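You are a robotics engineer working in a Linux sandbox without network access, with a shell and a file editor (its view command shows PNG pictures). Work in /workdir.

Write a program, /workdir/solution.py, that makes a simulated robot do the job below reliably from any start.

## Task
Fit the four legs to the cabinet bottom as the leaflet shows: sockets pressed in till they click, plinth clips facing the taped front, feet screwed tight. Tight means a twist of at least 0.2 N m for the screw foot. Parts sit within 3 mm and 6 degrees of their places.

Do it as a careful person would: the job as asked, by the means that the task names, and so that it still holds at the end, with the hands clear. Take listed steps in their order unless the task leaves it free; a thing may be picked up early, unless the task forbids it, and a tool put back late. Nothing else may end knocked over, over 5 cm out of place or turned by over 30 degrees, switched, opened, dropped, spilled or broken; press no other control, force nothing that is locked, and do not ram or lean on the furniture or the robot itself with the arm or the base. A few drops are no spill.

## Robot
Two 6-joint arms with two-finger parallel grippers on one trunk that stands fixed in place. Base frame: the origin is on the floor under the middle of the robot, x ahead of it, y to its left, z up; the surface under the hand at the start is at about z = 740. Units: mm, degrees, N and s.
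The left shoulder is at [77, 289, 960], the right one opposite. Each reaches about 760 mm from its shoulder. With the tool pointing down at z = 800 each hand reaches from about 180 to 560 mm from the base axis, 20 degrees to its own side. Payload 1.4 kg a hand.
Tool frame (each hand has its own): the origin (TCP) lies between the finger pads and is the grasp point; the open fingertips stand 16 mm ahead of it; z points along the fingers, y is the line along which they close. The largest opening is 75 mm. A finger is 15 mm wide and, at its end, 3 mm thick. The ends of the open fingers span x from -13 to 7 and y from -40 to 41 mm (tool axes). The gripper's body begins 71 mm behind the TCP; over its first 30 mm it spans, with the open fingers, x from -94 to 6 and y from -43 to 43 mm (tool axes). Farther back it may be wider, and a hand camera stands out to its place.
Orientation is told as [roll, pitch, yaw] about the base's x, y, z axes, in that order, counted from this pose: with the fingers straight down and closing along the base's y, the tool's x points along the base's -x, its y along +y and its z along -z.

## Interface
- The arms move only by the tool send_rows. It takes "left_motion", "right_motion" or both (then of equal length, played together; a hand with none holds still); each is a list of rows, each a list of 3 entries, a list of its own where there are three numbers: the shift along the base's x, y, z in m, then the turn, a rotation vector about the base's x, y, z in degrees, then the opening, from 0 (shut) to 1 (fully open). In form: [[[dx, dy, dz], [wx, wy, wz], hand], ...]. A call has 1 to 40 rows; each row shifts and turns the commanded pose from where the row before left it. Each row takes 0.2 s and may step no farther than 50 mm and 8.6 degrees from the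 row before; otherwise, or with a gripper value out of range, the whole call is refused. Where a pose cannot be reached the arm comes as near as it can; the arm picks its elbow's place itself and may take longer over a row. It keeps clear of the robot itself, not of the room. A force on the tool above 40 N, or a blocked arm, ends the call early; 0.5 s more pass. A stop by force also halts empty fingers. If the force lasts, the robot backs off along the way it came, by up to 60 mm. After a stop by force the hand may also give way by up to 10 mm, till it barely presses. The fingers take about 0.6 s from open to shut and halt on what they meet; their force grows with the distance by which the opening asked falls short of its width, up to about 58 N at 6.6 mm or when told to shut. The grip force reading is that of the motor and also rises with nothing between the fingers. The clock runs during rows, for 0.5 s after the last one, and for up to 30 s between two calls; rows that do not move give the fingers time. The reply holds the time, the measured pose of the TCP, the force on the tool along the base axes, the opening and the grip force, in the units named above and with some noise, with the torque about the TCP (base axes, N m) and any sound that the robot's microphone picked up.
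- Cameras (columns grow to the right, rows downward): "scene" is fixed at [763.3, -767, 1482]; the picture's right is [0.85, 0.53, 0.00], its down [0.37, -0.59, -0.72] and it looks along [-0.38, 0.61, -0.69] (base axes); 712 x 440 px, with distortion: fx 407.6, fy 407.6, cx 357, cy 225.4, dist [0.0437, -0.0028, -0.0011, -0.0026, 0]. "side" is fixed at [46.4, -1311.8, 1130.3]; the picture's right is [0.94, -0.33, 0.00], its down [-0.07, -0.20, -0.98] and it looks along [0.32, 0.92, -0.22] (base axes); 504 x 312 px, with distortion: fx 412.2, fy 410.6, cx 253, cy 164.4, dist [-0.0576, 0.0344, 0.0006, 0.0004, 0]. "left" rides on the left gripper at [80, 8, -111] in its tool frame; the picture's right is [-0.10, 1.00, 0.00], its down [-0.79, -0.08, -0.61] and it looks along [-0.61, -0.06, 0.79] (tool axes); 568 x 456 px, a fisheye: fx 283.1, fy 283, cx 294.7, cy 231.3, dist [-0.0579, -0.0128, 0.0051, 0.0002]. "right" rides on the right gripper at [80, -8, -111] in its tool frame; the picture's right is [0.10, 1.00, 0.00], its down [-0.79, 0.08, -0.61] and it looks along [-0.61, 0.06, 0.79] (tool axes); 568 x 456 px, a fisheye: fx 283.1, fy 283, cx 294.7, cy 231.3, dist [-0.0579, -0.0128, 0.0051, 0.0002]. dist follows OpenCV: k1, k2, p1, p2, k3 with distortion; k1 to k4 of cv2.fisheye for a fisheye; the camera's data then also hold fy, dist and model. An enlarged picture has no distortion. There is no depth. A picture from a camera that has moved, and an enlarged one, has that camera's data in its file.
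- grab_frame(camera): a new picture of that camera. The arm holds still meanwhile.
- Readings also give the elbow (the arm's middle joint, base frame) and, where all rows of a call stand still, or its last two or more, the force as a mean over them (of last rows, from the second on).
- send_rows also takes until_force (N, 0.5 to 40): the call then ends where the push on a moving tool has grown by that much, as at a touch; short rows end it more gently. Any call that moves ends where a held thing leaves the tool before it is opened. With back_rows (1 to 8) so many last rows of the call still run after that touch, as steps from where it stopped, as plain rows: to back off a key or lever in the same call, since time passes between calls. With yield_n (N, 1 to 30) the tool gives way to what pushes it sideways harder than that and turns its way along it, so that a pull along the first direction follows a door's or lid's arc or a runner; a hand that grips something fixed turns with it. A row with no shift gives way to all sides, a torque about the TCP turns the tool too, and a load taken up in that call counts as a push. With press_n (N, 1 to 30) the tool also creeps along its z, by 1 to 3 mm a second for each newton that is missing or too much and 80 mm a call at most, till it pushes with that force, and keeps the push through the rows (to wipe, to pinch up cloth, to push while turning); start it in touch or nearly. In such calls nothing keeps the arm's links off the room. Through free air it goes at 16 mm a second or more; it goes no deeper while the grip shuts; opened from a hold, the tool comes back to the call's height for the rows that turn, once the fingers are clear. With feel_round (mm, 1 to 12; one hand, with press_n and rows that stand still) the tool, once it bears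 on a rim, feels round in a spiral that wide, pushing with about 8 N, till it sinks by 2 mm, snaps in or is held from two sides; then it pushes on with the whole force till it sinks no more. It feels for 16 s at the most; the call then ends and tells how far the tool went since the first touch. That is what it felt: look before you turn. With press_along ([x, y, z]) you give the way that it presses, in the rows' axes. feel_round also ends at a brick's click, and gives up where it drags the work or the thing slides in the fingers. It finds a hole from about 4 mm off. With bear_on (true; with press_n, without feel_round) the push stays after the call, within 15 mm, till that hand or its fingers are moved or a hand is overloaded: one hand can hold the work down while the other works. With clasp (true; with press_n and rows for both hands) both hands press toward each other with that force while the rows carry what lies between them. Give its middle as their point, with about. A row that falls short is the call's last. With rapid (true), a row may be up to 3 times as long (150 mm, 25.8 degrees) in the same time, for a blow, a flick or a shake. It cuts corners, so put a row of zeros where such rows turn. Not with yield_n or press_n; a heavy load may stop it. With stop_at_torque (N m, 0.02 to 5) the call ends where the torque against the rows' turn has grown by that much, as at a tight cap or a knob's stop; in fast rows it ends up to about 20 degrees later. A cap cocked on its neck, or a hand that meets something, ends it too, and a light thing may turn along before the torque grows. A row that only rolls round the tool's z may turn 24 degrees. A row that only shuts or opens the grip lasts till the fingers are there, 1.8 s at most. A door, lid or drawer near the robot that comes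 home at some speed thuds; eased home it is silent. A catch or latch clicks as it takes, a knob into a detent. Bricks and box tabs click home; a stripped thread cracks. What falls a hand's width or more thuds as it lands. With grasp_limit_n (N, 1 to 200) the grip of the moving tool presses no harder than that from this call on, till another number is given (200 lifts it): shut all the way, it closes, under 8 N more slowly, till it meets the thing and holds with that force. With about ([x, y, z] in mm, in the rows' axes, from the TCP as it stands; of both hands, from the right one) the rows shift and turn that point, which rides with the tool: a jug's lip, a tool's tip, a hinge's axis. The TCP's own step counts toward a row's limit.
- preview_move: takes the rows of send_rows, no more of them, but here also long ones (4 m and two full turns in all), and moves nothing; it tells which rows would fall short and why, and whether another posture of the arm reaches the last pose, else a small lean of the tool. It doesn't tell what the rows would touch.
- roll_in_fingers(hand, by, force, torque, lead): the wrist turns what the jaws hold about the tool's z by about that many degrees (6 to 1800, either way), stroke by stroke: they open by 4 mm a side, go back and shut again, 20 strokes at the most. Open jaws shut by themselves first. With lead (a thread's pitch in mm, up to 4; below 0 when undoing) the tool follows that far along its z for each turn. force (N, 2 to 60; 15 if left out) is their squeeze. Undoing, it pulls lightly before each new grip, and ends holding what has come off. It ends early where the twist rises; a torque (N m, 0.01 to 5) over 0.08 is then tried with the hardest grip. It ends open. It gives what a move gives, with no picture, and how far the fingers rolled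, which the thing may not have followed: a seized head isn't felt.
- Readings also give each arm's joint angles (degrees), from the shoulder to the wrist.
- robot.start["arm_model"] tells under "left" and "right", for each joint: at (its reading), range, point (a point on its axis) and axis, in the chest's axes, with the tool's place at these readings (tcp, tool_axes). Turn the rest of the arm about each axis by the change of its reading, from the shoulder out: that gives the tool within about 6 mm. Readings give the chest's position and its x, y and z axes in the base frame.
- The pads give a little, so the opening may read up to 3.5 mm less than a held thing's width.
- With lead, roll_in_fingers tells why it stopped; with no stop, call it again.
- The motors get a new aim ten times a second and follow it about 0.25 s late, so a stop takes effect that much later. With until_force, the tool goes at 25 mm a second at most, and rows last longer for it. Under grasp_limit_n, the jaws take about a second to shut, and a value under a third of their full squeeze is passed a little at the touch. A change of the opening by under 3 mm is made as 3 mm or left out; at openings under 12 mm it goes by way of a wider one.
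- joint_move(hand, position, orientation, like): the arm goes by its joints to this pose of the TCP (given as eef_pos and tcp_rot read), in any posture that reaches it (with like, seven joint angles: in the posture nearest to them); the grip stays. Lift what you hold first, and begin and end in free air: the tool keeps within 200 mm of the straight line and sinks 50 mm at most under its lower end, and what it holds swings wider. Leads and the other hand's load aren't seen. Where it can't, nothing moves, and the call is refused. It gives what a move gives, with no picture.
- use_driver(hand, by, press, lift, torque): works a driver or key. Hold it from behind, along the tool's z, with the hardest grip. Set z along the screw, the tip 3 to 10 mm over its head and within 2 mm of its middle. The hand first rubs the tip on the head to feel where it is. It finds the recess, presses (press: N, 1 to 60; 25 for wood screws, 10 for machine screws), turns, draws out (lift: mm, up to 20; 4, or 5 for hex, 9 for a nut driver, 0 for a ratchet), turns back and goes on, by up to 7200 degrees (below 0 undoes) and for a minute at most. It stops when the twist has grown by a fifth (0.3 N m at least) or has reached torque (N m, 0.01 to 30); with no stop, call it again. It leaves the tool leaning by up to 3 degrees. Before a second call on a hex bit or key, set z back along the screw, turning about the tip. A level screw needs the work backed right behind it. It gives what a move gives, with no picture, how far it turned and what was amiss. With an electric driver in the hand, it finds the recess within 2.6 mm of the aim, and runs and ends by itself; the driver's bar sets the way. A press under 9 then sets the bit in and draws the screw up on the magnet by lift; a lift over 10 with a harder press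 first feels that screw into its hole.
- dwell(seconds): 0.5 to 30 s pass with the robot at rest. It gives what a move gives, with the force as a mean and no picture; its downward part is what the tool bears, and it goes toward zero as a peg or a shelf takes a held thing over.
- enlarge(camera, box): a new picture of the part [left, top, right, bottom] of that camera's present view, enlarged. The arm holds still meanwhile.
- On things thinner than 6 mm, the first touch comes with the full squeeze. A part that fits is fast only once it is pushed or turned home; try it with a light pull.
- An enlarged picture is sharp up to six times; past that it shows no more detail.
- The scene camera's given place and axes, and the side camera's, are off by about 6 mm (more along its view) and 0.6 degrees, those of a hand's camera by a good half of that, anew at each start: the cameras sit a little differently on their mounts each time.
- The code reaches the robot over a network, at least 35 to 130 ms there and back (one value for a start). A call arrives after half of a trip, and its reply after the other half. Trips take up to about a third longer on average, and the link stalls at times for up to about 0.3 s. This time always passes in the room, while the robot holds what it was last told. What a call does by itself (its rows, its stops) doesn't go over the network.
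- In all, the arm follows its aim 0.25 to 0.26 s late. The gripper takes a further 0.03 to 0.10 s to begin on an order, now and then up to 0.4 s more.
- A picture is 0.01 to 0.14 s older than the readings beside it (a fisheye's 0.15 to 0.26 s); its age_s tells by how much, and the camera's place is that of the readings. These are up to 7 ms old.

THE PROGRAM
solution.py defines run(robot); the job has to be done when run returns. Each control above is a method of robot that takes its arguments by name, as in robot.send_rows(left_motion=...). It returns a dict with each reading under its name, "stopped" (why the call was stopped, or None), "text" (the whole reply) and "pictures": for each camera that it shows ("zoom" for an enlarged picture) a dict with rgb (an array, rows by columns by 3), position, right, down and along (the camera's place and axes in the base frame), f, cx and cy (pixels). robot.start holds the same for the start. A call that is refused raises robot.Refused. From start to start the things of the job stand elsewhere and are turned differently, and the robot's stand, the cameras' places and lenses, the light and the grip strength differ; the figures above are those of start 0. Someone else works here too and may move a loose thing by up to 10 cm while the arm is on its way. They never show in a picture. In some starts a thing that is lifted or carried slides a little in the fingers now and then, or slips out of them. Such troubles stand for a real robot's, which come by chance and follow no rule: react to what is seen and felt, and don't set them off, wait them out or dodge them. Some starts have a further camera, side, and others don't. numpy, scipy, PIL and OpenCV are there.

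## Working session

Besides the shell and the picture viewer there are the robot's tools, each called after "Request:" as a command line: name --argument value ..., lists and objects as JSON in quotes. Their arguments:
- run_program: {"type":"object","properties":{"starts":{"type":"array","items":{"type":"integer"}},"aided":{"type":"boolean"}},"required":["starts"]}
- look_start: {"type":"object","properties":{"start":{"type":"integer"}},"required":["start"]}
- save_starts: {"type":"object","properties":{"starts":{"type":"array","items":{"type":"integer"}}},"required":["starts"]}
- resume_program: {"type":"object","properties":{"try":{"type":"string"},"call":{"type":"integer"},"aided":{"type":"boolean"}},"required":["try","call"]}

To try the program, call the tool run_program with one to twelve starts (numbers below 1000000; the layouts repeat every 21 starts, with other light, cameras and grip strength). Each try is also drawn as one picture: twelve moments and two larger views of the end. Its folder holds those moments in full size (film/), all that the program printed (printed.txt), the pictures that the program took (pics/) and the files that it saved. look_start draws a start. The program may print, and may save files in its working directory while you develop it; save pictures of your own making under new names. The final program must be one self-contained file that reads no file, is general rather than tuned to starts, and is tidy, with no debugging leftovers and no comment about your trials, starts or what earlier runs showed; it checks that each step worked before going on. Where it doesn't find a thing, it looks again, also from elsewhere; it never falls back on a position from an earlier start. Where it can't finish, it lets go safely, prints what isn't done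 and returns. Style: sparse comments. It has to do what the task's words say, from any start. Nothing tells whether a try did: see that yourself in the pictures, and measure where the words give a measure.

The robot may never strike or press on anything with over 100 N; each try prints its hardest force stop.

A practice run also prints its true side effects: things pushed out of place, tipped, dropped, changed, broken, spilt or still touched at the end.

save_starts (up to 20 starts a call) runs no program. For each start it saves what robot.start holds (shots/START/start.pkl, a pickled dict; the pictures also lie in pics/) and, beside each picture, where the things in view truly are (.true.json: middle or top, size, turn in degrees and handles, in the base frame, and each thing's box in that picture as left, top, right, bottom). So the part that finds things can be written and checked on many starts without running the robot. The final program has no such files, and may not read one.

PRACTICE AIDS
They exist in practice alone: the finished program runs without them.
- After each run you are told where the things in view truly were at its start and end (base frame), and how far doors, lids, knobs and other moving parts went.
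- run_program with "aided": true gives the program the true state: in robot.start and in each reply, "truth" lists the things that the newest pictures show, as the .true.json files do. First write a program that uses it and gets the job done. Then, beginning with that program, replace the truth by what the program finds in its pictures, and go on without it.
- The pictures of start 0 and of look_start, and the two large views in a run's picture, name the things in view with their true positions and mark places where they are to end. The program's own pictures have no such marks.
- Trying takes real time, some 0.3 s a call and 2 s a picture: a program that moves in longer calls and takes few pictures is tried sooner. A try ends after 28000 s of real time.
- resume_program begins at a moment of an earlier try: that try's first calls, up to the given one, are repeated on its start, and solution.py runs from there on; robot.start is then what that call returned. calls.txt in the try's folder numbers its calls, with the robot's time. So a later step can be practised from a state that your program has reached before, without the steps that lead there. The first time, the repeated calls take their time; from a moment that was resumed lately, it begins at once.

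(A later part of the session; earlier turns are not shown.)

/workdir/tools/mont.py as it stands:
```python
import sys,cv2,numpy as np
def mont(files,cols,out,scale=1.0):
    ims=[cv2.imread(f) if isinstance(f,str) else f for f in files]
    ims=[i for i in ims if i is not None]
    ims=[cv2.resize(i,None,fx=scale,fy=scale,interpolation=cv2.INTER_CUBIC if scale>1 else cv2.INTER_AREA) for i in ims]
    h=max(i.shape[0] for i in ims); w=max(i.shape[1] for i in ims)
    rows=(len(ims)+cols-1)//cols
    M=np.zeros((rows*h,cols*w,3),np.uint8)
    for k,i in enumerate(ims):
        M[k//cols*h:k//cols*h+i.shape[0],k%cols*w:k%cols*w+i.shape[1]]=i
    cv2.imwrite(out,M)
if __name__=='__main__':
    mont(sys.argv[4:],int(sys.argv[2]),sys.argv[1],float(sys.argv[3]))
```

View /workdir/v/a.png

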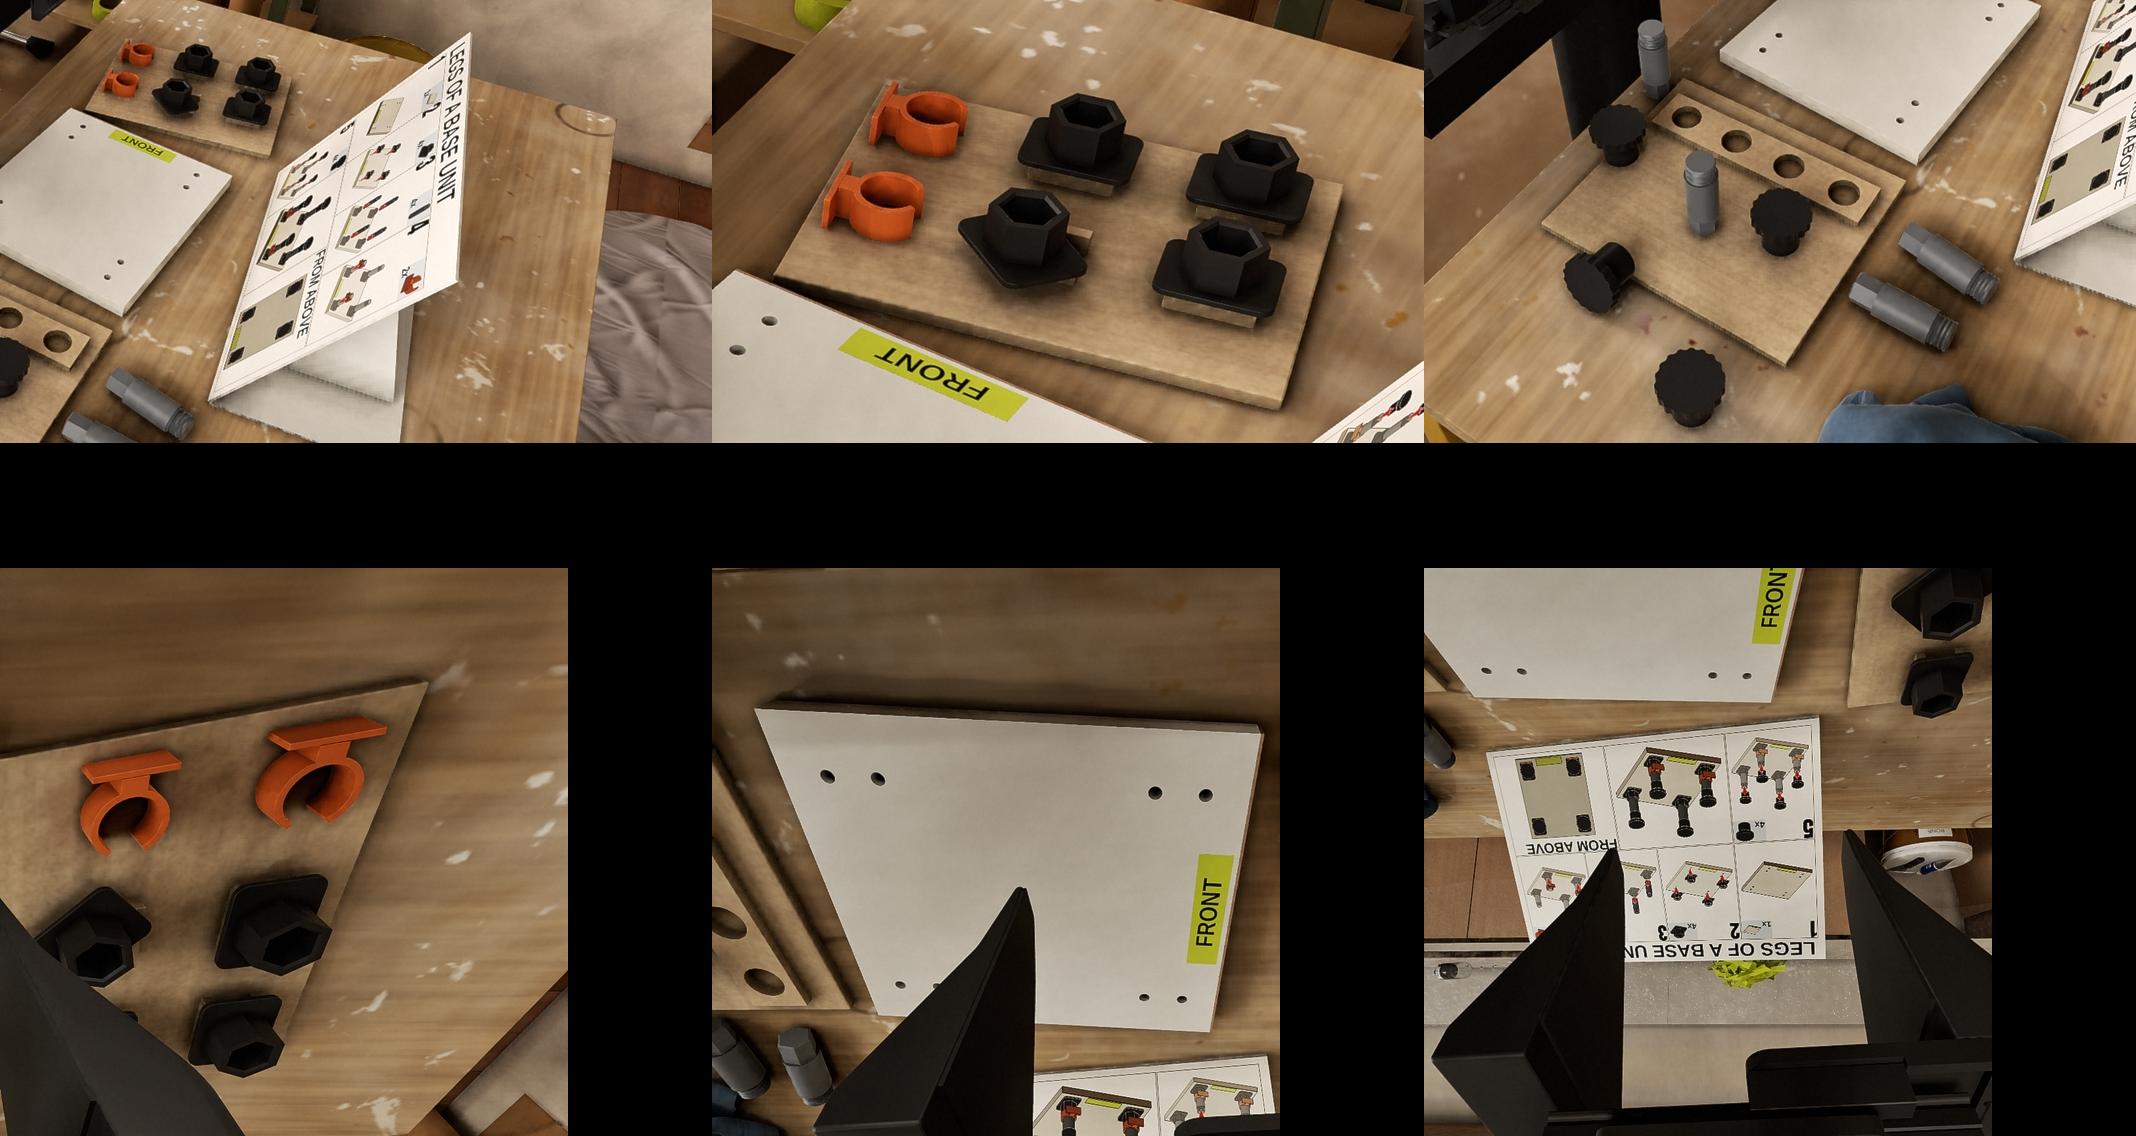

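View /workdir/runs/002_start0/film.png

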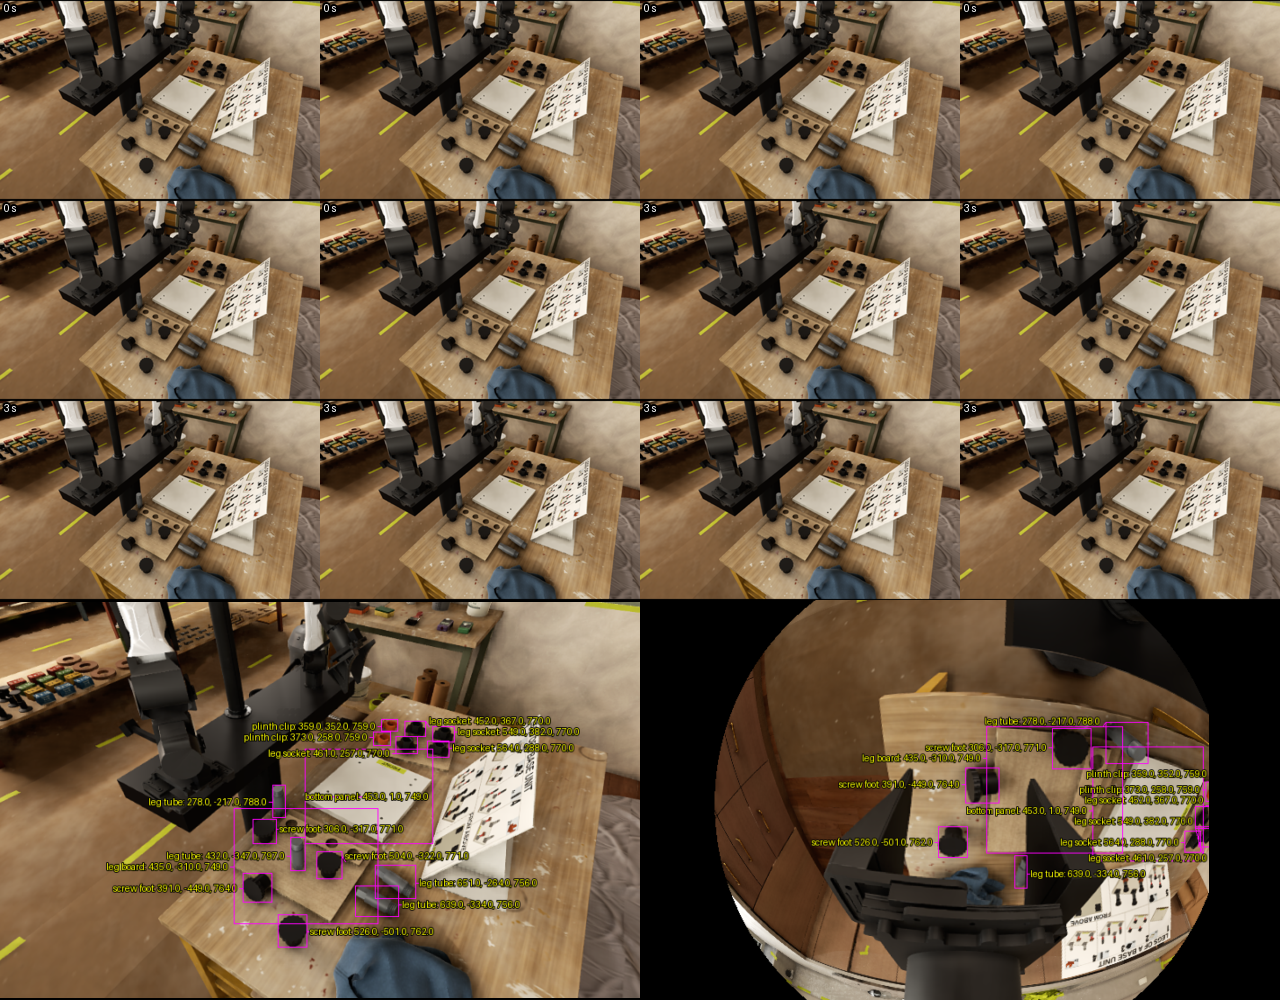

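```bash
cd /workdir; cat > solution.py <<'E'
def run(robot):
    r=robot.send_rows(left_motion=[[[0.004,-0.006,0.003],[0,-2.5,0],1]]*10)
    r=robot.grab_frame(camera='left')
    r=robot.enlarge(camera='left',box=[170,160,400,390])
    for y in (200,250):
        for x in (215,265,315):
            r=robot.enlarge(camera='left',box=[x,y,x+70,y+70])
E
python3 - <<'E'
import json,glob
for s in range(20):
    th={}
    for f in glob.glob(f'shots/{s}/pics/*.true.json'):
        for t in json.load(open(f))['things']:
            th[(t['name'],tuple(t['centre']))]=t
    print('--',s,sorted(x.split('_')[-1][:-10] for x in glob.glob(f'shots/{s}/pics/*.true.json')))
    names=sorted(set(k[0] for k in th))
    for n in names:
        print('  ',n,'; '.join('%d,%d,%d y%d t%d'%(*t['centre'],t['yaw'],t['tilt']) for k,t in th.items() if k[0]==n), [t['size'] for k,t in th.items() if k[0]==n][0])
E
```

```text
-- 0 ['left', 'right', 'scene', 'side']
   bottom panel 453,1,749 y175 t0 [264.0, 300.0, 18.0]
   leg socket 549,382,770 y-81 t0; 564,288,770 y-81 t0; 452,367,770 y-81 t0; 461,257,770 y50 t0 [52.0, 66.0, 38.0]
   leg tube 432,-347,797 y-41 t0; 278,-217,788 y-80 t0; 639,-334,756 y-91 t90; 651,-264,756 y79 t90 [32.0, 32.0, 96.0]
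   plinth clip 359,352,759 y-81 t0; 373,258,759 y-81 t0 [44.0, 52.0, 20.0]
   screw foot 306,-317,771 y141 t0; 391,-449,764 y-176 t75; 504,-322,771 y105 t0; 526,-501,762 y-140 t0 [58.0, 58.0, 44.0]
   socket board 469,309,750 y-81 t0 [220.0, 280.0, 21.0]
-- 1 ['left', 'right', 'scene', 'side']
   bottom panel 462,-30,749 y-94 t0 [264.0, 300.0, 18.0]
   leg socket 546,339,770 y-106 t0; 539,243,770 y64 t0; 447,356,770 y-24 t0; 426,274,770 y-106 t0 [52.0, 66.0, 38.0]
   leg tube 276,-282,788 y48 t0; 281,-219,788 y178 t0; 546,-361,797 y-121 t0; 626,-314,788 y137 t0 [32.0, 32.0, 96.0]
   plinth clip 360,391,759 y-106 t0; 334,299,759 y-106 t0 [44.0, 52.0, 20.0]
   screw foot 365,-306,771 y-178 t0; 501,-517,762 y82 t0; 468,-325,771 y-90 t0; 392,-468,764 y166 t75 [58.0, 58.0, 44.0]
   socket board 443,305,750 y-106 t0 [220.0, 280.0, 21.0]
-- 2 ['left', 'right', 'scene', 'side']
   bottom panel 511,45,749 y173 t0 [264.0, 300.0, 18.0]
   leg board 485,-260,749 y-90 t0 [240.0, 280.0, 18.0]
   leg socket 592,405,770 y-97 t0; 579,311,770 y-97 t0; 494,418,770 y-97 t0; 471,315,770 y-35 t0 [52.0, 66.0, 38.0]
   leg tube 455,-265,797 y-65 t0; 453,-195,797 y-90 t0; 517,-195,797 y-90 t0; 682,-249,788 y-10 t0 [32.0, 32.0, 96.0]
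   plinth clip 400,430,759 y-97 t0; 388,336,759 y-97 t0 [44.0, 52.0, 20.0]
   screw foot 386,-275,771 y-90 t0; 470,-425,762 y37 t0; 518,-275,771 y-90 t0; 579,-429,762 y-60 t0 [58.0, 58.0, 44.0]
-- 3 ['left', 'right', 'scene', 'side']
   bottom panel 468,3,749 y-81 t0 [264.0, 300.0, 18.0]
   leg socket 532,360,770 y-99 t0; 517,266,770 y-99 t0; 435,375,770 y-99 t0; 428,267,770 y127 t0 [52.0, 66.0, 38.0]
   leg tube 339,-245,797 y-90 t0; 407,-313,797 y91 t0; 633,-332,788 y148 t0; 631,-296,756 y-85 t90 [32.0, 32.0, 96.0]
   plinth clip 341,389,759 y-99 t0; 326,296,759 y-99 t0 [44.0, 52.0, 20.0]
   screw foot 316,-351,771 y41 t0; 402,-391,771 y-90 t0; 468,-325,771 y-90 t0; 486,-506,762 y-57 t0 [58.0, 58.0, 44.0]
   socket board 433,314,750 y-99 t0 [220.0, 280.0, 21.0]
-- 4 ['left', 'right', 'scene', 'side']
   bottom panel 455,-19,749 y-81 t0 [264.0, 300.0, 18.0]
   leg board 435,-319,749 y-90 t0 [240.0, 280.0, 18.0]
   leg socket 586,377,767 y10 t26; 572,286,770 y-76 t0; 481,354,770 y82 t7; 477,263,770 y-76 t0 [52.0, 66.0, 38.0]
   leg tube 340,-254,797 y-90 t0; 404,-254,797 y-90 t0; 468,-255,797 y-90 t0; 554,-305,797 y-134 t0 [32.0, 32.0, 96.0]
   plinth clip 362,332,759 y-76 t0; 385,240,759 y-76 t0 [44.0, 52.0, 20.0]
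   screw foot 313,-358,771 y81 t0; 402,-400,771 y-90 t0; 468,-335,771 y-90 t0; 476,-469,764 y165 t75 [58.0, 58.0, 44.0]
-- 5 ['left', 'right', 'scene', 'side']
   bottom panel 495,54,749 y-74 t0 [264.0, 300.0, 18.0]
   leg socket 576,439,770 y-83 t0; 588,345,770 y-83 t0; 479,427,770 y-83 t0; 491,333,770 y-83 t0 [52.0, 66.0, 38.0]
   leg tube 389,-195,797 y-90 t0; 330,-220,788 y85 t0; 437,-265,797 y-70 t0; 679,-199,788 y-135 t0 [32.0, 32.0, 96.0]
   plinth clip 385,415,759 y-83 t0; 397,321,759 y-83 t0 [44.0, 52.0, 20.0]
   screw foot 362,-300,771 y140 t0; 462,-449,762 y92 t0; 518,-275,771 y-90 t0; 524,-403,764 y-24 t75 [58.0, 58.0, 44.0]
   socket board 494,368,750 y-83 t0 [220.0, 280.0, 21.0]
-- 6 ['left', 'right', 'scene', 'side']
   bottom panel 472,24,749 y-85 t0 [264.0, 300.0, 18.0]
   leg socket 572,395,770 y-85 t0; 581,301,770 y-85 t0; 475,386,770 y-85 t0; 484,292,770 y-85 t0 [52.0, 66.0, 38.0]
   leg tube 389,-195,797 y-90 t0; 453,-195,797 y-90 t0; 517,-195,797 y-90 t0; 696,-208,756 y-98 t90 [32.0, 32.0, 96.0]
   plinth clip 380,377,759 y-85 t0; 389,283,759 y-85 t0 [44.0, 52.0, 20.0]
   screw foot 362,-265,771 y-30 t0; 584,-443,762 y-1 t0; 518,-275,771 y-90 t0; 584,-341,771 y-90 t0 [58.0, 58.0, 44.0]
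   socket board 488,327,750 y-85 t0 [220.0, 280.0, 21.0]
-- 7 ['left', 'right', 'scene', 'side']
   bottom panel 539,3,749 y-87 t0 [264.0, 300.0, 18.0]
   leg board 485,-310,749 y-90 t0 [240.0, 280.0, 18.0]
   leg socket 618,378,770 y-85 t0; 626,283,770 y-85 t0; 505,382,770 y136 t0; 529,274,770 y-85 t0 [52.0, 66.0, 38.0]
   leg tube 389,-245,797 y-90 t0; 453,-321,797 y-165 t0; 327,-241,788 y-107 t0; 701,-247,756 y89 t90 [32.0, 32.0, 96.0]
   plinth clip 426,360,759 y-85 t0; 434,266,759 y-85 t0 [44.0, 52.0, 20.0]
   screw foot 351,-389,771 y-49 t0; 489,-405,771 y-179 t0; 518,-325,771 y-90 t0; 518,-518,762 y-169 t0 [58.0, 58.0, 44.0]
-- 8 ['left', 'right', 'scene', 'side']
   bottom panel 490,49,749 y8 t0 [264.0, 300.0, 18.0]
   leg board 485,-260,749 y-90 t0 [240.0, 280.0, 18.0]
   leg socket 568,438,770 y-82 t0; 581,344,770 y-82 t0; 471,425,770 y-82 t0; 484,330,770 y-82 t0 [52.0, 66.0, 38.0]
   leg tube 389,-195,797 y-90 t0; 453,-195,797 y-90 t0; 642,-273,788 y-174 t0; 581,-195,797 y-90 t0 [32.0, 32.0, 96.0]
   plinth clip 377,412,759 y-82 t0; 390,318,759 y-82 t0 [44.0, 52.0, 20.0]
   screw foot 361,-311,771 y-157 t0; 472,-405,764 y-153 t75; 518,-275,771 y-90 t0; 593,-355,771 y21 t0 [58.0, 58.0, 44.0]
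-- 9 ['left', 'right', 'scene', 'side']
   bottom panel 517,52,749 y78 t0 [264.0, 300.0, 18.0]
   leg board 485,-260,749 y-90 t0 [240.0, 280.0, 18.0]
   leg socket 569,402,770 y-95 t0; 562,307,770 y-95 t0; 472,409,770 y-95 t0; 464,315,770 y-95 t0 [52.0, 66.0, 38.0]
   leg tube 389,-195,797 y-90 t0; 435,-271,797 y132 t0; 603,-278,797 y-96 t0; 684,-211,788 y-16 t0 [32.0, 32.0, 96.0]
   plinth clip 370,408,759 y-104 t0; 370,322,759 y-95 t0 [44.0, 52.0, 20.0]
   screw foot 352,-304,771 y44 t0; 452,-341,771 y-90 t0; 518,-275,771 y-90 t0; 542,-360,771 y-125 t0 [58.0, 58.0, 44.0]
-- 10 ['left', 'right', 'scene', 'side']
   bottom panel 433,-17,749 y-84 t0 [264.0, 300.0, 18.0]
   leg socket 529,377,770 y-85 t0; 537,282,770 y-85 t0; 432,369,770 y-85 t0; 439,274,770 y-85 t0 [52.0, 66.0, 38.0]
   leg tube 276,-225,788 y-112 t0; 402,-293,797 y100 t0; 630,-363,788 y35 t0; 639,-258,756 y90 t90 [32.0, 32.0, 96.0]
   plinth clip 337,361,759 y-85 t0; 345,266,759 y-85 t0 [44.0, 52.0, 20.0]
   screw foot 336,-325,771 y-90 t0; 392,-450,762 y169 t0; 468,-325,771 y-90 t0; 530,-428,771 y-82 t0 [58.0, 58.0, 44.0]
   socket board 444,310,750 y-85 t0 [220.0, 280.0, 21.0]
-- 11 ['left', 'right', 'scene', 'side']
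   bottom panel 502,75,749 y-93 t0 [264.0, 300.0, 18.0]
   leg board 485,-260,749 y-90 t0 [240.0, 280.0, 18.0]
   leg socket 568,414,770 y-89 t0; 569,319,770 y-89 t0; 470,412,770 y-89 t0; 454,307,770 y25 t0 [52.0, 66.0, 38.0]
   leg tube 389,-195,797 y-90 t0; 459,-236,797 y93 t0; 548,-252,797 y76 t0; 665,-139,788 y-31 t0 [32.0, 32.0, 96.0]
   plinth clip 375,410,759 y-89 t0; 360,311,759 y64 t0 [44.0, 52.0, 20.0]
   screw foot 394,-320,771 y-24 t0; 488,-470,762 y-96 t0; 479,-313,771 y95 t0; 588,-410,764 y-24 t73 [58.0, 58.0, 44.0]
-- 12 ['left', 'right', 'scene', 'side']
   bottom panel 484,-45,749 y-82 t0 [264.0, 300.0, 18.0]
   leg socket 608,320,770 y-86 t0; 614,226,770 y-86 t0; 510,314,770 y-86 t0; 516,219,770 y-86 t0 [52.0, 66.0, 38.0]
   leg tube 389,-295,797 y-90 t0; 327,-415,788 y9 t0; 640,-372,788 y53 t0; 678,-305,788 y72 t0 [32.0, 32.0, 96.0]
   plinth clip 415,307,759 y-86 t0; 422,212,759 y-86 t0 [44.0, 52.0, 20.0]
   screw foot 386,-375,771 y-90 t0; 478,-473,771 y136 t0; 510,-355,771 y126 t0; 594,-473,771 y-5 t0 [58.0, 58.0, 44.0]
   socket board 522,254,750 y-86 t0 [220.0, 280.0, 21.0]
-- 13 ['left', 'right', 'scene', 'side']
   bottom panel 535,52,749 y-104 t0 [264.0, 300.0, 18.0]
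   leg board 485,-260,749 y-90 t0 [240.0, 280.0, 18.0]
   leg socket 579,423,770 y-85 t0; 587,328,770 y-85 t0; 481,414,770 y-85 t0; 490,319,770 y-85 t0 [52.0, 66.0, 38.0]
   leg tube 389,-195,797 y-90 t0; 535,-311,797 y-97 t0; 484,-252,797 y9 t0; 678,-206,788 y-136 t0 [32.0, 32.0, 96.0]
   plinth clip 387,405,759 y-85 t0; 395,310,759 y-85 t0 [44.0, 52.0, 20.0]
   screw foot 386,-275,771 y-90 t0; 452,-341,771 y-90 t0; 646,-313,764 y-121 t74; 560,-468,762 y-88 t0 [58.0, 58.0, 44.0]
-- 14 ['left', 'right', 'scene', 'side']
   bottom panel 385,47,749 y92 t0 [264.0, 300.0, 18.0]
   leg board 385,-260,749 y-90 t0 [240.0, 280.0, 18.0]
   leg socket 480,428,770 y-88 t0; 483,333,770 y-88 t0; 393,416,770 y5 t0; 385,330,770 y-88 t0 [52.0, 66.0, 38.0]
   leg tube 289,-195,797 y-90 t0; 343,-254,797 y173 t0; 542,-321,788 y55 t0; 498,-152,797 y128 t0 [32.0, 32.0, 96.0]
   plinth clip 287,437,759 y111 t0; 290,327,759 y-88 t0 [44.0, 52.0, 20.0]
   screw foot 248,-261,771 y-107 t0; 382,-376,771 y164 t0; 418,-275,771 y-90 t0; 464,-374,771 y-79 t0 [58.0, 58.0, 44.0]
-- 15 ['left', 'right', 'scene', 'side']
   bottom panel 521,-3,749 y-82 t0 [264.0, 300.0, 18.0]
   leg board 485,-310,749 y-90 t0 [240.0, 280.0, 18.0]
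   leg socket 601,377,770 y-82 t0; 610,270,770 y52 t0; 504,364,770 y-82 t0; 517,270,770 y-82 t0 [52.0, 66.0, 38.0]
   leg tube 389,-245,797 y-90 t0; 453,-245,797 y-90 t0; 517,-245,797 y-90 t0; 682,-231,756 y-93 t90 [32.0, 32.0, 96.0]
   plinth clip 410,350,759 y-82 t0; 423,256,759 y-82 t0 [44.0, 52.0, 20.0]
   screw foot 363,-318,771 y61 t0; 452,-391,771 y-90 t0; 561,-345,771 y112 t0; 587,-478,762 y123 t0 [58.0, 58.0, 44.0]
-- 16 ['left', 'right', 'scene', 'side']
   bottom panel 485,-3,749 y-82 t0 [264.0, 300.0, 18.0]
   leg socket 586,355,770 y23 t0; 572,245,770 y-89 t0; 473,339,770 y-89 t0; 474,244,770 y-89 t0 [52.0, 66.0, 38.0]
   leg tube 389,-245,797 y-90 t0; 453,-245,797 y-90 t0; 386,-307,797 y-166 t0; 652,-194,788 y154 t0 [32.0, 32.0, 96.0]
   plinth clip 378,338,759 y-89 t0; 380,243,759 y-89 t0 [44.0, 52.0, 20.0]
   screw foot 460,-353,771 y177 t0; 450,-448,764 y-180 t73; 601,-389,771 y73 t0; 513,-515,762 y-87 t0 [58.0, 58.0, 44.0]
   socket board 482,279,750 y-89 t0 [220.0, 280.0, 21.0]
-- 17 ['left', 'right', 'scene', 'side']
   bottom panel 535,11,749 y-93 t0 [264.0, 300.0, 18.0]
   leg board 535,-310,749 y-90 t0 [240.0, 280.0, 18.0]
   leg socket 702,363,763 y-106 t21; 668,232,767 y-59 t23; 554,367,770 y-97 t0; 542,272,770 y-97 t0 [52.0, 66.0, 38.0]
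   leg tube 396,-249,797 y-6 t0; 503,-245,797 y-90 t0; 439,-379,797 y179 t0; 714,-170,788 y52 t0 [32.0, 32.0, 96.0]
   plinth clip 460,379,759 y-97 t0; 448,285,759 y-97 t0 [44.0, 52.0, 20.0]
   screw foot 637,-341,771 y5 t0; 518,-451,762 y130 t0; 550,-330,771 y26 t0; 615,-519,762 y-72 t0 [58.0, 58.0, 44.0]
-- 18 ['left', 'right', 'scene', 'side']
   bottom panel 530,-61,749 y-92 t0 [264.0, 300.0, 18.0]
   leg socket 602,335,770 y-76 t0; 595,211,770 y-48 t0; 488,324,770 y-90 t0; 489,229,770 y-90 t0 [52.0, 66.0, 38.0]
   leg tube 389,-295,797 y-90 t0; 453,-295,797 y-90 t0; 397,-436,797 y76 t0; 642,-356,788 y-93 t0 [32.0, 32.0, 96.0]
   plinth clip 393,323,759 y-90 t0; 394,228,759 y-90 t0 [44.0, 52.0, 20.0]
   screw foot 386,-375,771 y-90 t0; 489,-555,762 y103 t0; 474,-401,771 y162 t0; 584,-441,771 y-90 t0 [58.0, 58.0, 44.0]
   socket board 496,264,750 y-90 t0 [220.0, 280.0, 21.0]
-- 19 ['left', 'right', 'scene', 'side']
   bottom panel 421,-10,749 y-178 t0 [264.0, 300.0, 18.0]
   leg board 385,-310,749 y-90 t0 [240.0, 280.0, 18.0]
   leg socket 500,346,770 y-97 t0; 488,252,770 y-97 t0; 402,358,770 y-97 t0; 391,264,770 y-97 t0 [52.0, 66.0, 38.0]
   leg tube 227,-237,788 y-117 t0; 353,-245,797 y-90 t0; 227,-293,788 y-177 t0; 582,-245,756 y-95 t90 [32.0, 32.0, 96.0]
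   plinth clip 308,370,759 y-97 t0; 297,275,759 y-97 t0 [44.0, 52.0, 20.0]
   screw foot 264,-383,771 y-37 t0; 352,-391,771 y-90 t0; 418,-325,771 y-90 t0; 451,-456,764 y178 t73 [58.0, 58.0, 44.0]
```

Request:
run_program --starts '[0]' --aided true

```text
start 0: the program ran to its end; ended at 3 s after 9 calls; force stops 0; side effects: none; picture: runs/003_start0/film.png
truly, at the start (base frame, mm): bottom panel middle [453.0, 1.0, 749.0], turned 175.0 degrees; leg tube middle [432.0, -347.0, 797.0], turned -41.0 degrees; leg tube middle [278.0, -217.0, 788.0], turned -80.0 degrees; leg tube middle [639.0, -334.0, 756.0], turned -91.0 degrees; leg tube middle [651.0, -264.0, 756.0], turned 79.0 degrees; plinth clip middle [359.0, 352.0, 759.0], turned -81.0 degrees; plinth clip middle [373.0, 258.0, 759.0], turned -81.0 degrees; leg socket middle [549.0, 382.0, 770.0], turned -81.0 degrees; leg socket middle [564.0, 288.0, 770.0], turned -81.0 degrees; leg socket middle [452.0, 367.0, 770.0], turned -81.0 degrees; leg socket middle [461.0, 257.0, 770.0], turned 50.0 degrees; screw foot middle [306.0, -317.0, 771.0], turned 141.0 degrees; screw foot middle [391.0, -449.0, 764.0], turned -176.0 degrees; screw foot middle [504.0, -322.0, 771.0], turned 105.0 degrees; screw foot middle [526.0, -501.0, 762.0], turned -140.0 degrees; socket board middle [469.0, 309.0, 750.0], turned -81.0 degrees
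truly, at the end (base frame, mm): bottom panel middle [453.0, 1.0, 749.0], turned 175.0 degrees; leg tube middle [432.0, -347.0, 797.0], turned -41.0 degrees; leg tube middle [278.0, -217.0, 788.0], turned -80.0 degrees; leg tube middle [639.0, -334.0, 756.0], turned -91.0 degrees; leg tube middle [651.0, -264.0, 756.0], turned 79.0 degrees; plinth clip middle [359.0, 352.0, 759.0], turned -81.0 degrees; plinth clip middle [373.0, 258.0, 759.0], turned -81.0 degrees; leg socket middle [549.0, 382.0, 770.0], turned -81.0 degrees; leg socket middle [564.0, 288.0, 770.0], turned -81.0 degrees; leg socket middle [452.0, 367.0, 770.0], turned -81.0 degrees; leg socket middle [461.0, 257.0, 770.0], turned 50.0 degrees; screw foot middle [306.0, -317.0, 771.0], turned 141.0 degrees; screw foot middle [391.0, -449.0, 764.0], turned -176.0 degrees; screw foot middle [504.0, -322.0, 771.0], turned 105.0 degrees; screw foot middle [526.0, -501.0, 762.0], turned -140.0 degrees; leg board middle [435.0, -310.0, 749.0], turned -90.0 degrees
```

```bash
cd /workdir; python3 - <<'E'
import cv2,glob,sys
sys.path.insert(0,'tools')
from mont import mont
f=sorted(glob.glob('runs/003_start0/pics/*zoom.png'))
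ims=[cv2.rotate(cv2.imread(x),cv2.ROTATE_180) for x in f]
mont([ims[0]]+ims[:0:-1],4,'v/a.png',0.9)
E
```

```text
(no output)
```

View /workdir/v/a.png

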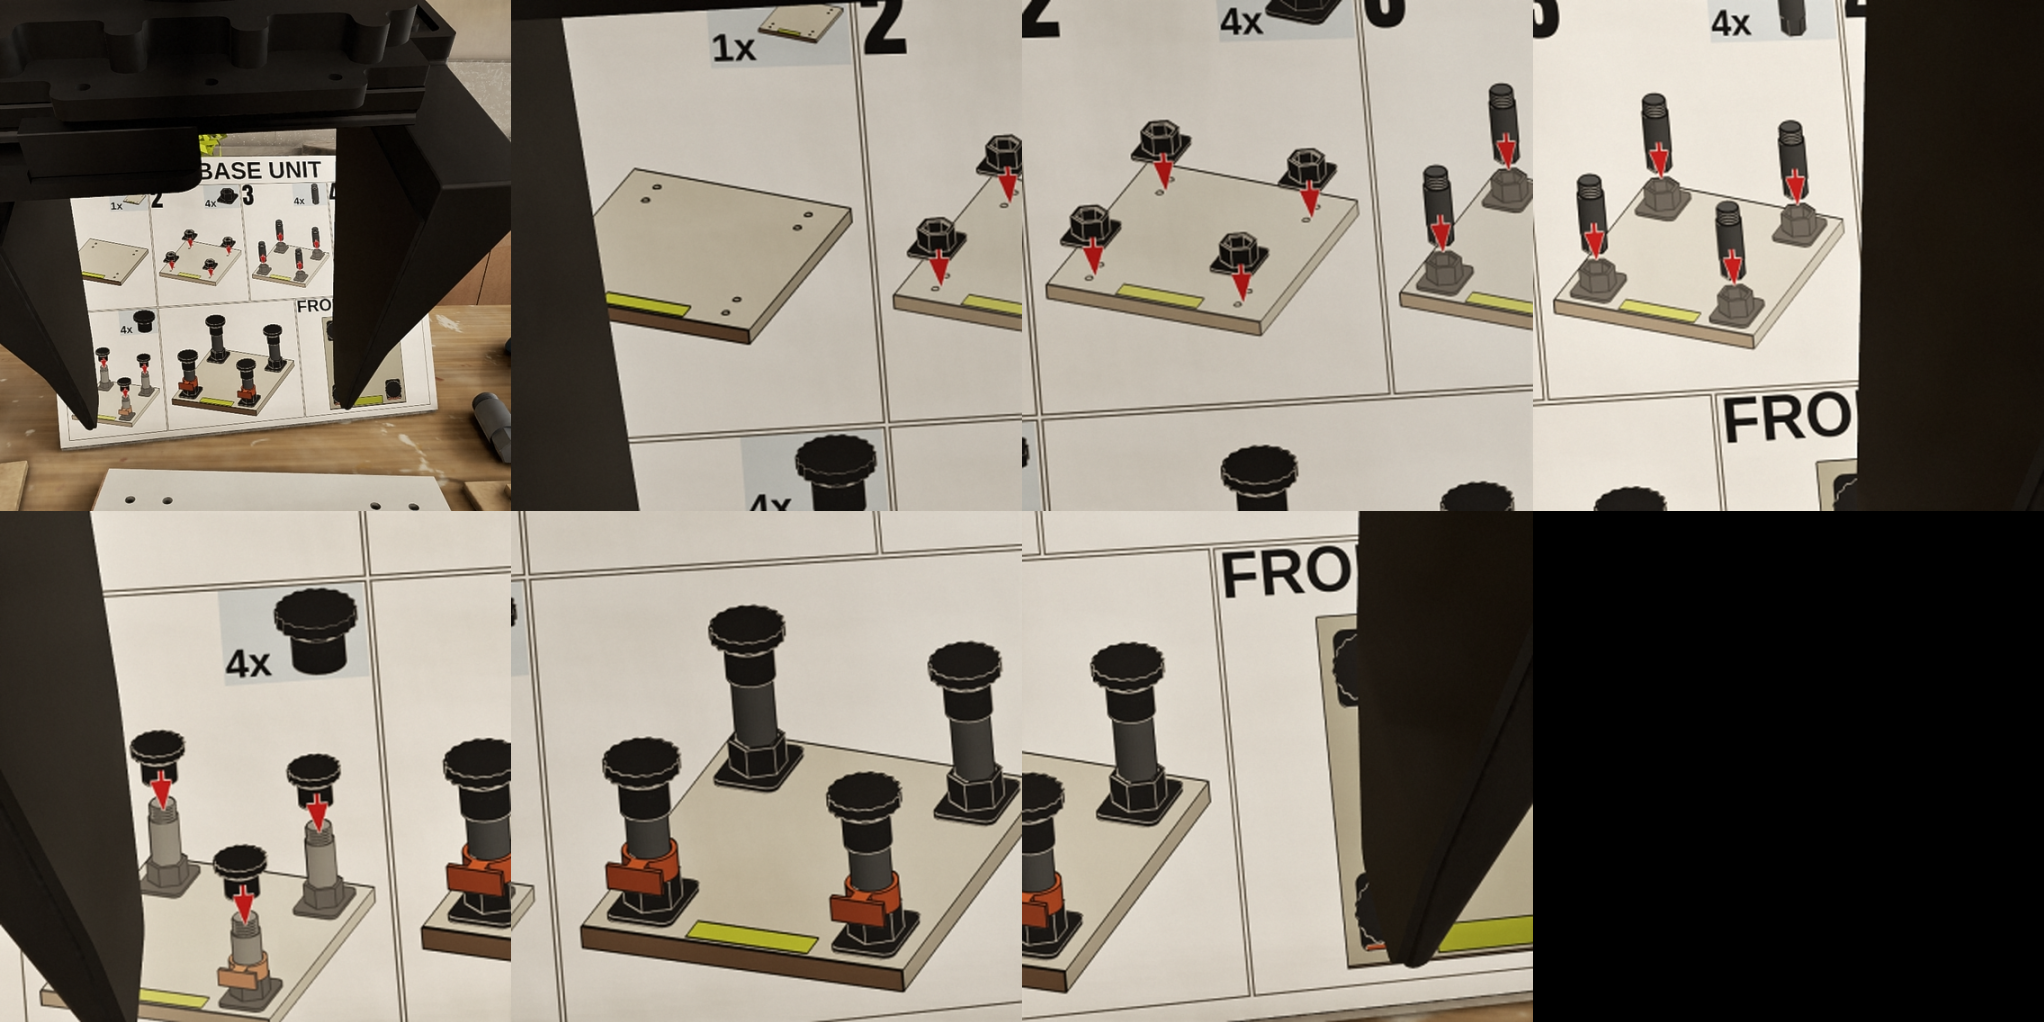

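```bash
cd /workdir; mkdir -p src; cat > src/kin0.py <<'E'
import numpy as np, time, pickle
from scipy.spatial.transform import Rotation as Ro
D=np.pi/180
R0=np.diag([-1.,1,-1])
def rv(v): return Ro.from_rotvec(v).as_matrix()
def lg(R): return Ro.from_matrix(R).as_rotvec()
def T(R=np.eye(3),p=(0,0,0)):
    M=np.eye(4);M[:3,:3]=R;M[:3,3]=p;return M
def pose(r,h): return T(Ro.from_euler('xyz',r[h+'_tcp_rot'],degrees=True).as_matrix()@R0,r[h+'_eef_pos'])
def tool(p,az,tilt,roll=0): return T(rv([0,0,az*D])@rv([0,-tilt*D,0])@rv([roll*D,0,0])@R0,p)
J=[0,1,3,4,5,6]
class Kin:
    def __init__(s,m,chest=(0,0,960)):
        s.q0=np.array(m['at'])[J]*D; s.p=np.array(m['point'])[J]+chest; s.a=np.array(m['axis'])[J]; s.a/=np.linalg.norm(s.a,axis=1)[:,None]
        s.M=T(np.array(m['tool_axes']).T,np.array(m['tcp'])+chest); s.rng=np.array(m['range'])[J]*D
    def fk(s,q,full=False):
        M=np.eye(4);P=[];A=[]
        for i in range(6):
            P.append(M[:3,:3]@s.p[i]+M[:3,3]);A.append(M[:3,:3]@s.a[i])
            R=rv(s.a[i]*(q[i]-s.q0[i])); M=M@T(R,s.p[i]-R@s.p[i])
        return (M@s.M,np.array(P),np.array(A)) if full else M@s.M
class Bot:
    def __init__(s,robot):
        s.r=robot; s.last=robot.start; s.log=[]; s.g={'left':1,'right':1}
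    def call(s,name,**kw):
        t=time.time(); r=getattr(s.r,name)(**kw)
        if 'left_eef_pos' in r: s.last=r
        s.log.append((name,kw,{k:v for k,v in r.items() if k!='pictures'},time.time()-t)); return r
    def rel(s,h,dp,dr=(0,0,0),g=None,step=30,ang=6,hold=1,**kw):
        if g is not None: s.g[h]=g
        n=max(1,int(np.ceil(max(np.linalg.norm(dp)/step,np.linalg.norm(dr)/ang))))
        rows=[[list(np.array(dp)/n/1000),list(np.array(dr)/n),s.g[h]]]*n+[[[0,0,0],[0,0,0],s.g[h]]]*hold
        return s.call('send_rows',**{h+'_motion':rows},**kw)
    def go(s,h,M,**kw):
        C=pose(s.last,h); return s.rel(h,M[:3,3]-C[:3,3],lg(M[:3,:3]@C[:3,:3].T)/D,**kw)
    def save(s): pickle.dump(s.log,open('log.pkl','wb'))
E
cat > src/e1.py <<'E'
def run(robot):
    b=Bot(robot); np.set_printoptions(precision=2,suppress=True,linewidth=200)
    K={h:Kin(robot.start['arm_model'][h]) for h in ('left','right')}
    def show(h,tag,M=None):
        r=b.last; C=pose(r,h); F=K[h].fk(np.array(r[h+'_joint angles'])[J]*D)
        print(tag,C[:3,3],r[h+'_tcp_rot'],'q',np.array(r[h+'_joint angles'])[J],'F',r[h+'_ft_force'],'fk',F[:3,3]-C[:3,3],lg(F[:3,:3]@C[:3,:3].T)/D, '' if M is None else ('err',C[:3,3]-M[:3,3],lg(C[:3,:3]@M[:3,:3].T)/D),r['stopped'],'%.2f'%b.log[-1][3])
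    h='left'
    M=tool([560,100,900],-20,30); b.go(h,M); show(h,'go',M)
    for i in range(3): b.rel(h,[0,0,0]); show(h,'zero',M)
    for i in range(3): b.go(h,M); show(h,'go',M)
    for ax in range(3):
        for sg in (1,-1):
            for i in range(5):
                d=np.zeros(3); d[ax]=sg; b.rel(h,d); show(h,'step %d %d'%(ax,sg))
    b.go('right',tool([400,-350,1000],0,0))
    rng=np.random.default_rng(0)
    for h,sg in (('left',1),('right',-1)):
        for i in range(22):
            while 1:
                p=np.array([rng.uniform(330,520),sg*rng.uniform(-30,180),rng.uniform(880,980)])
                rad=np.arctan2(p[1]-sg*300,p[0]-60)/D; r=np.hypot(p[1]-sg*300,p[0]-60)
                tilt=rng.uniform(-10,25); az=rad+rng.uniform(-50,50)
                if r<440+4*tilt: break
            M=tool(p,az,tilt,rng.uniform(-10,10)); b.go(h,M,hold=2); show(h,'pose',M)
            b.call('grab_frame',camera=h); print('pic %.2f'%b.log[-1][3])
        b.go(h,tool([350,sg*380,1000],0,0))
    b.save()
E
cat src/kin0.py src/e1.py > solution.py
```

```text
(no output)
```

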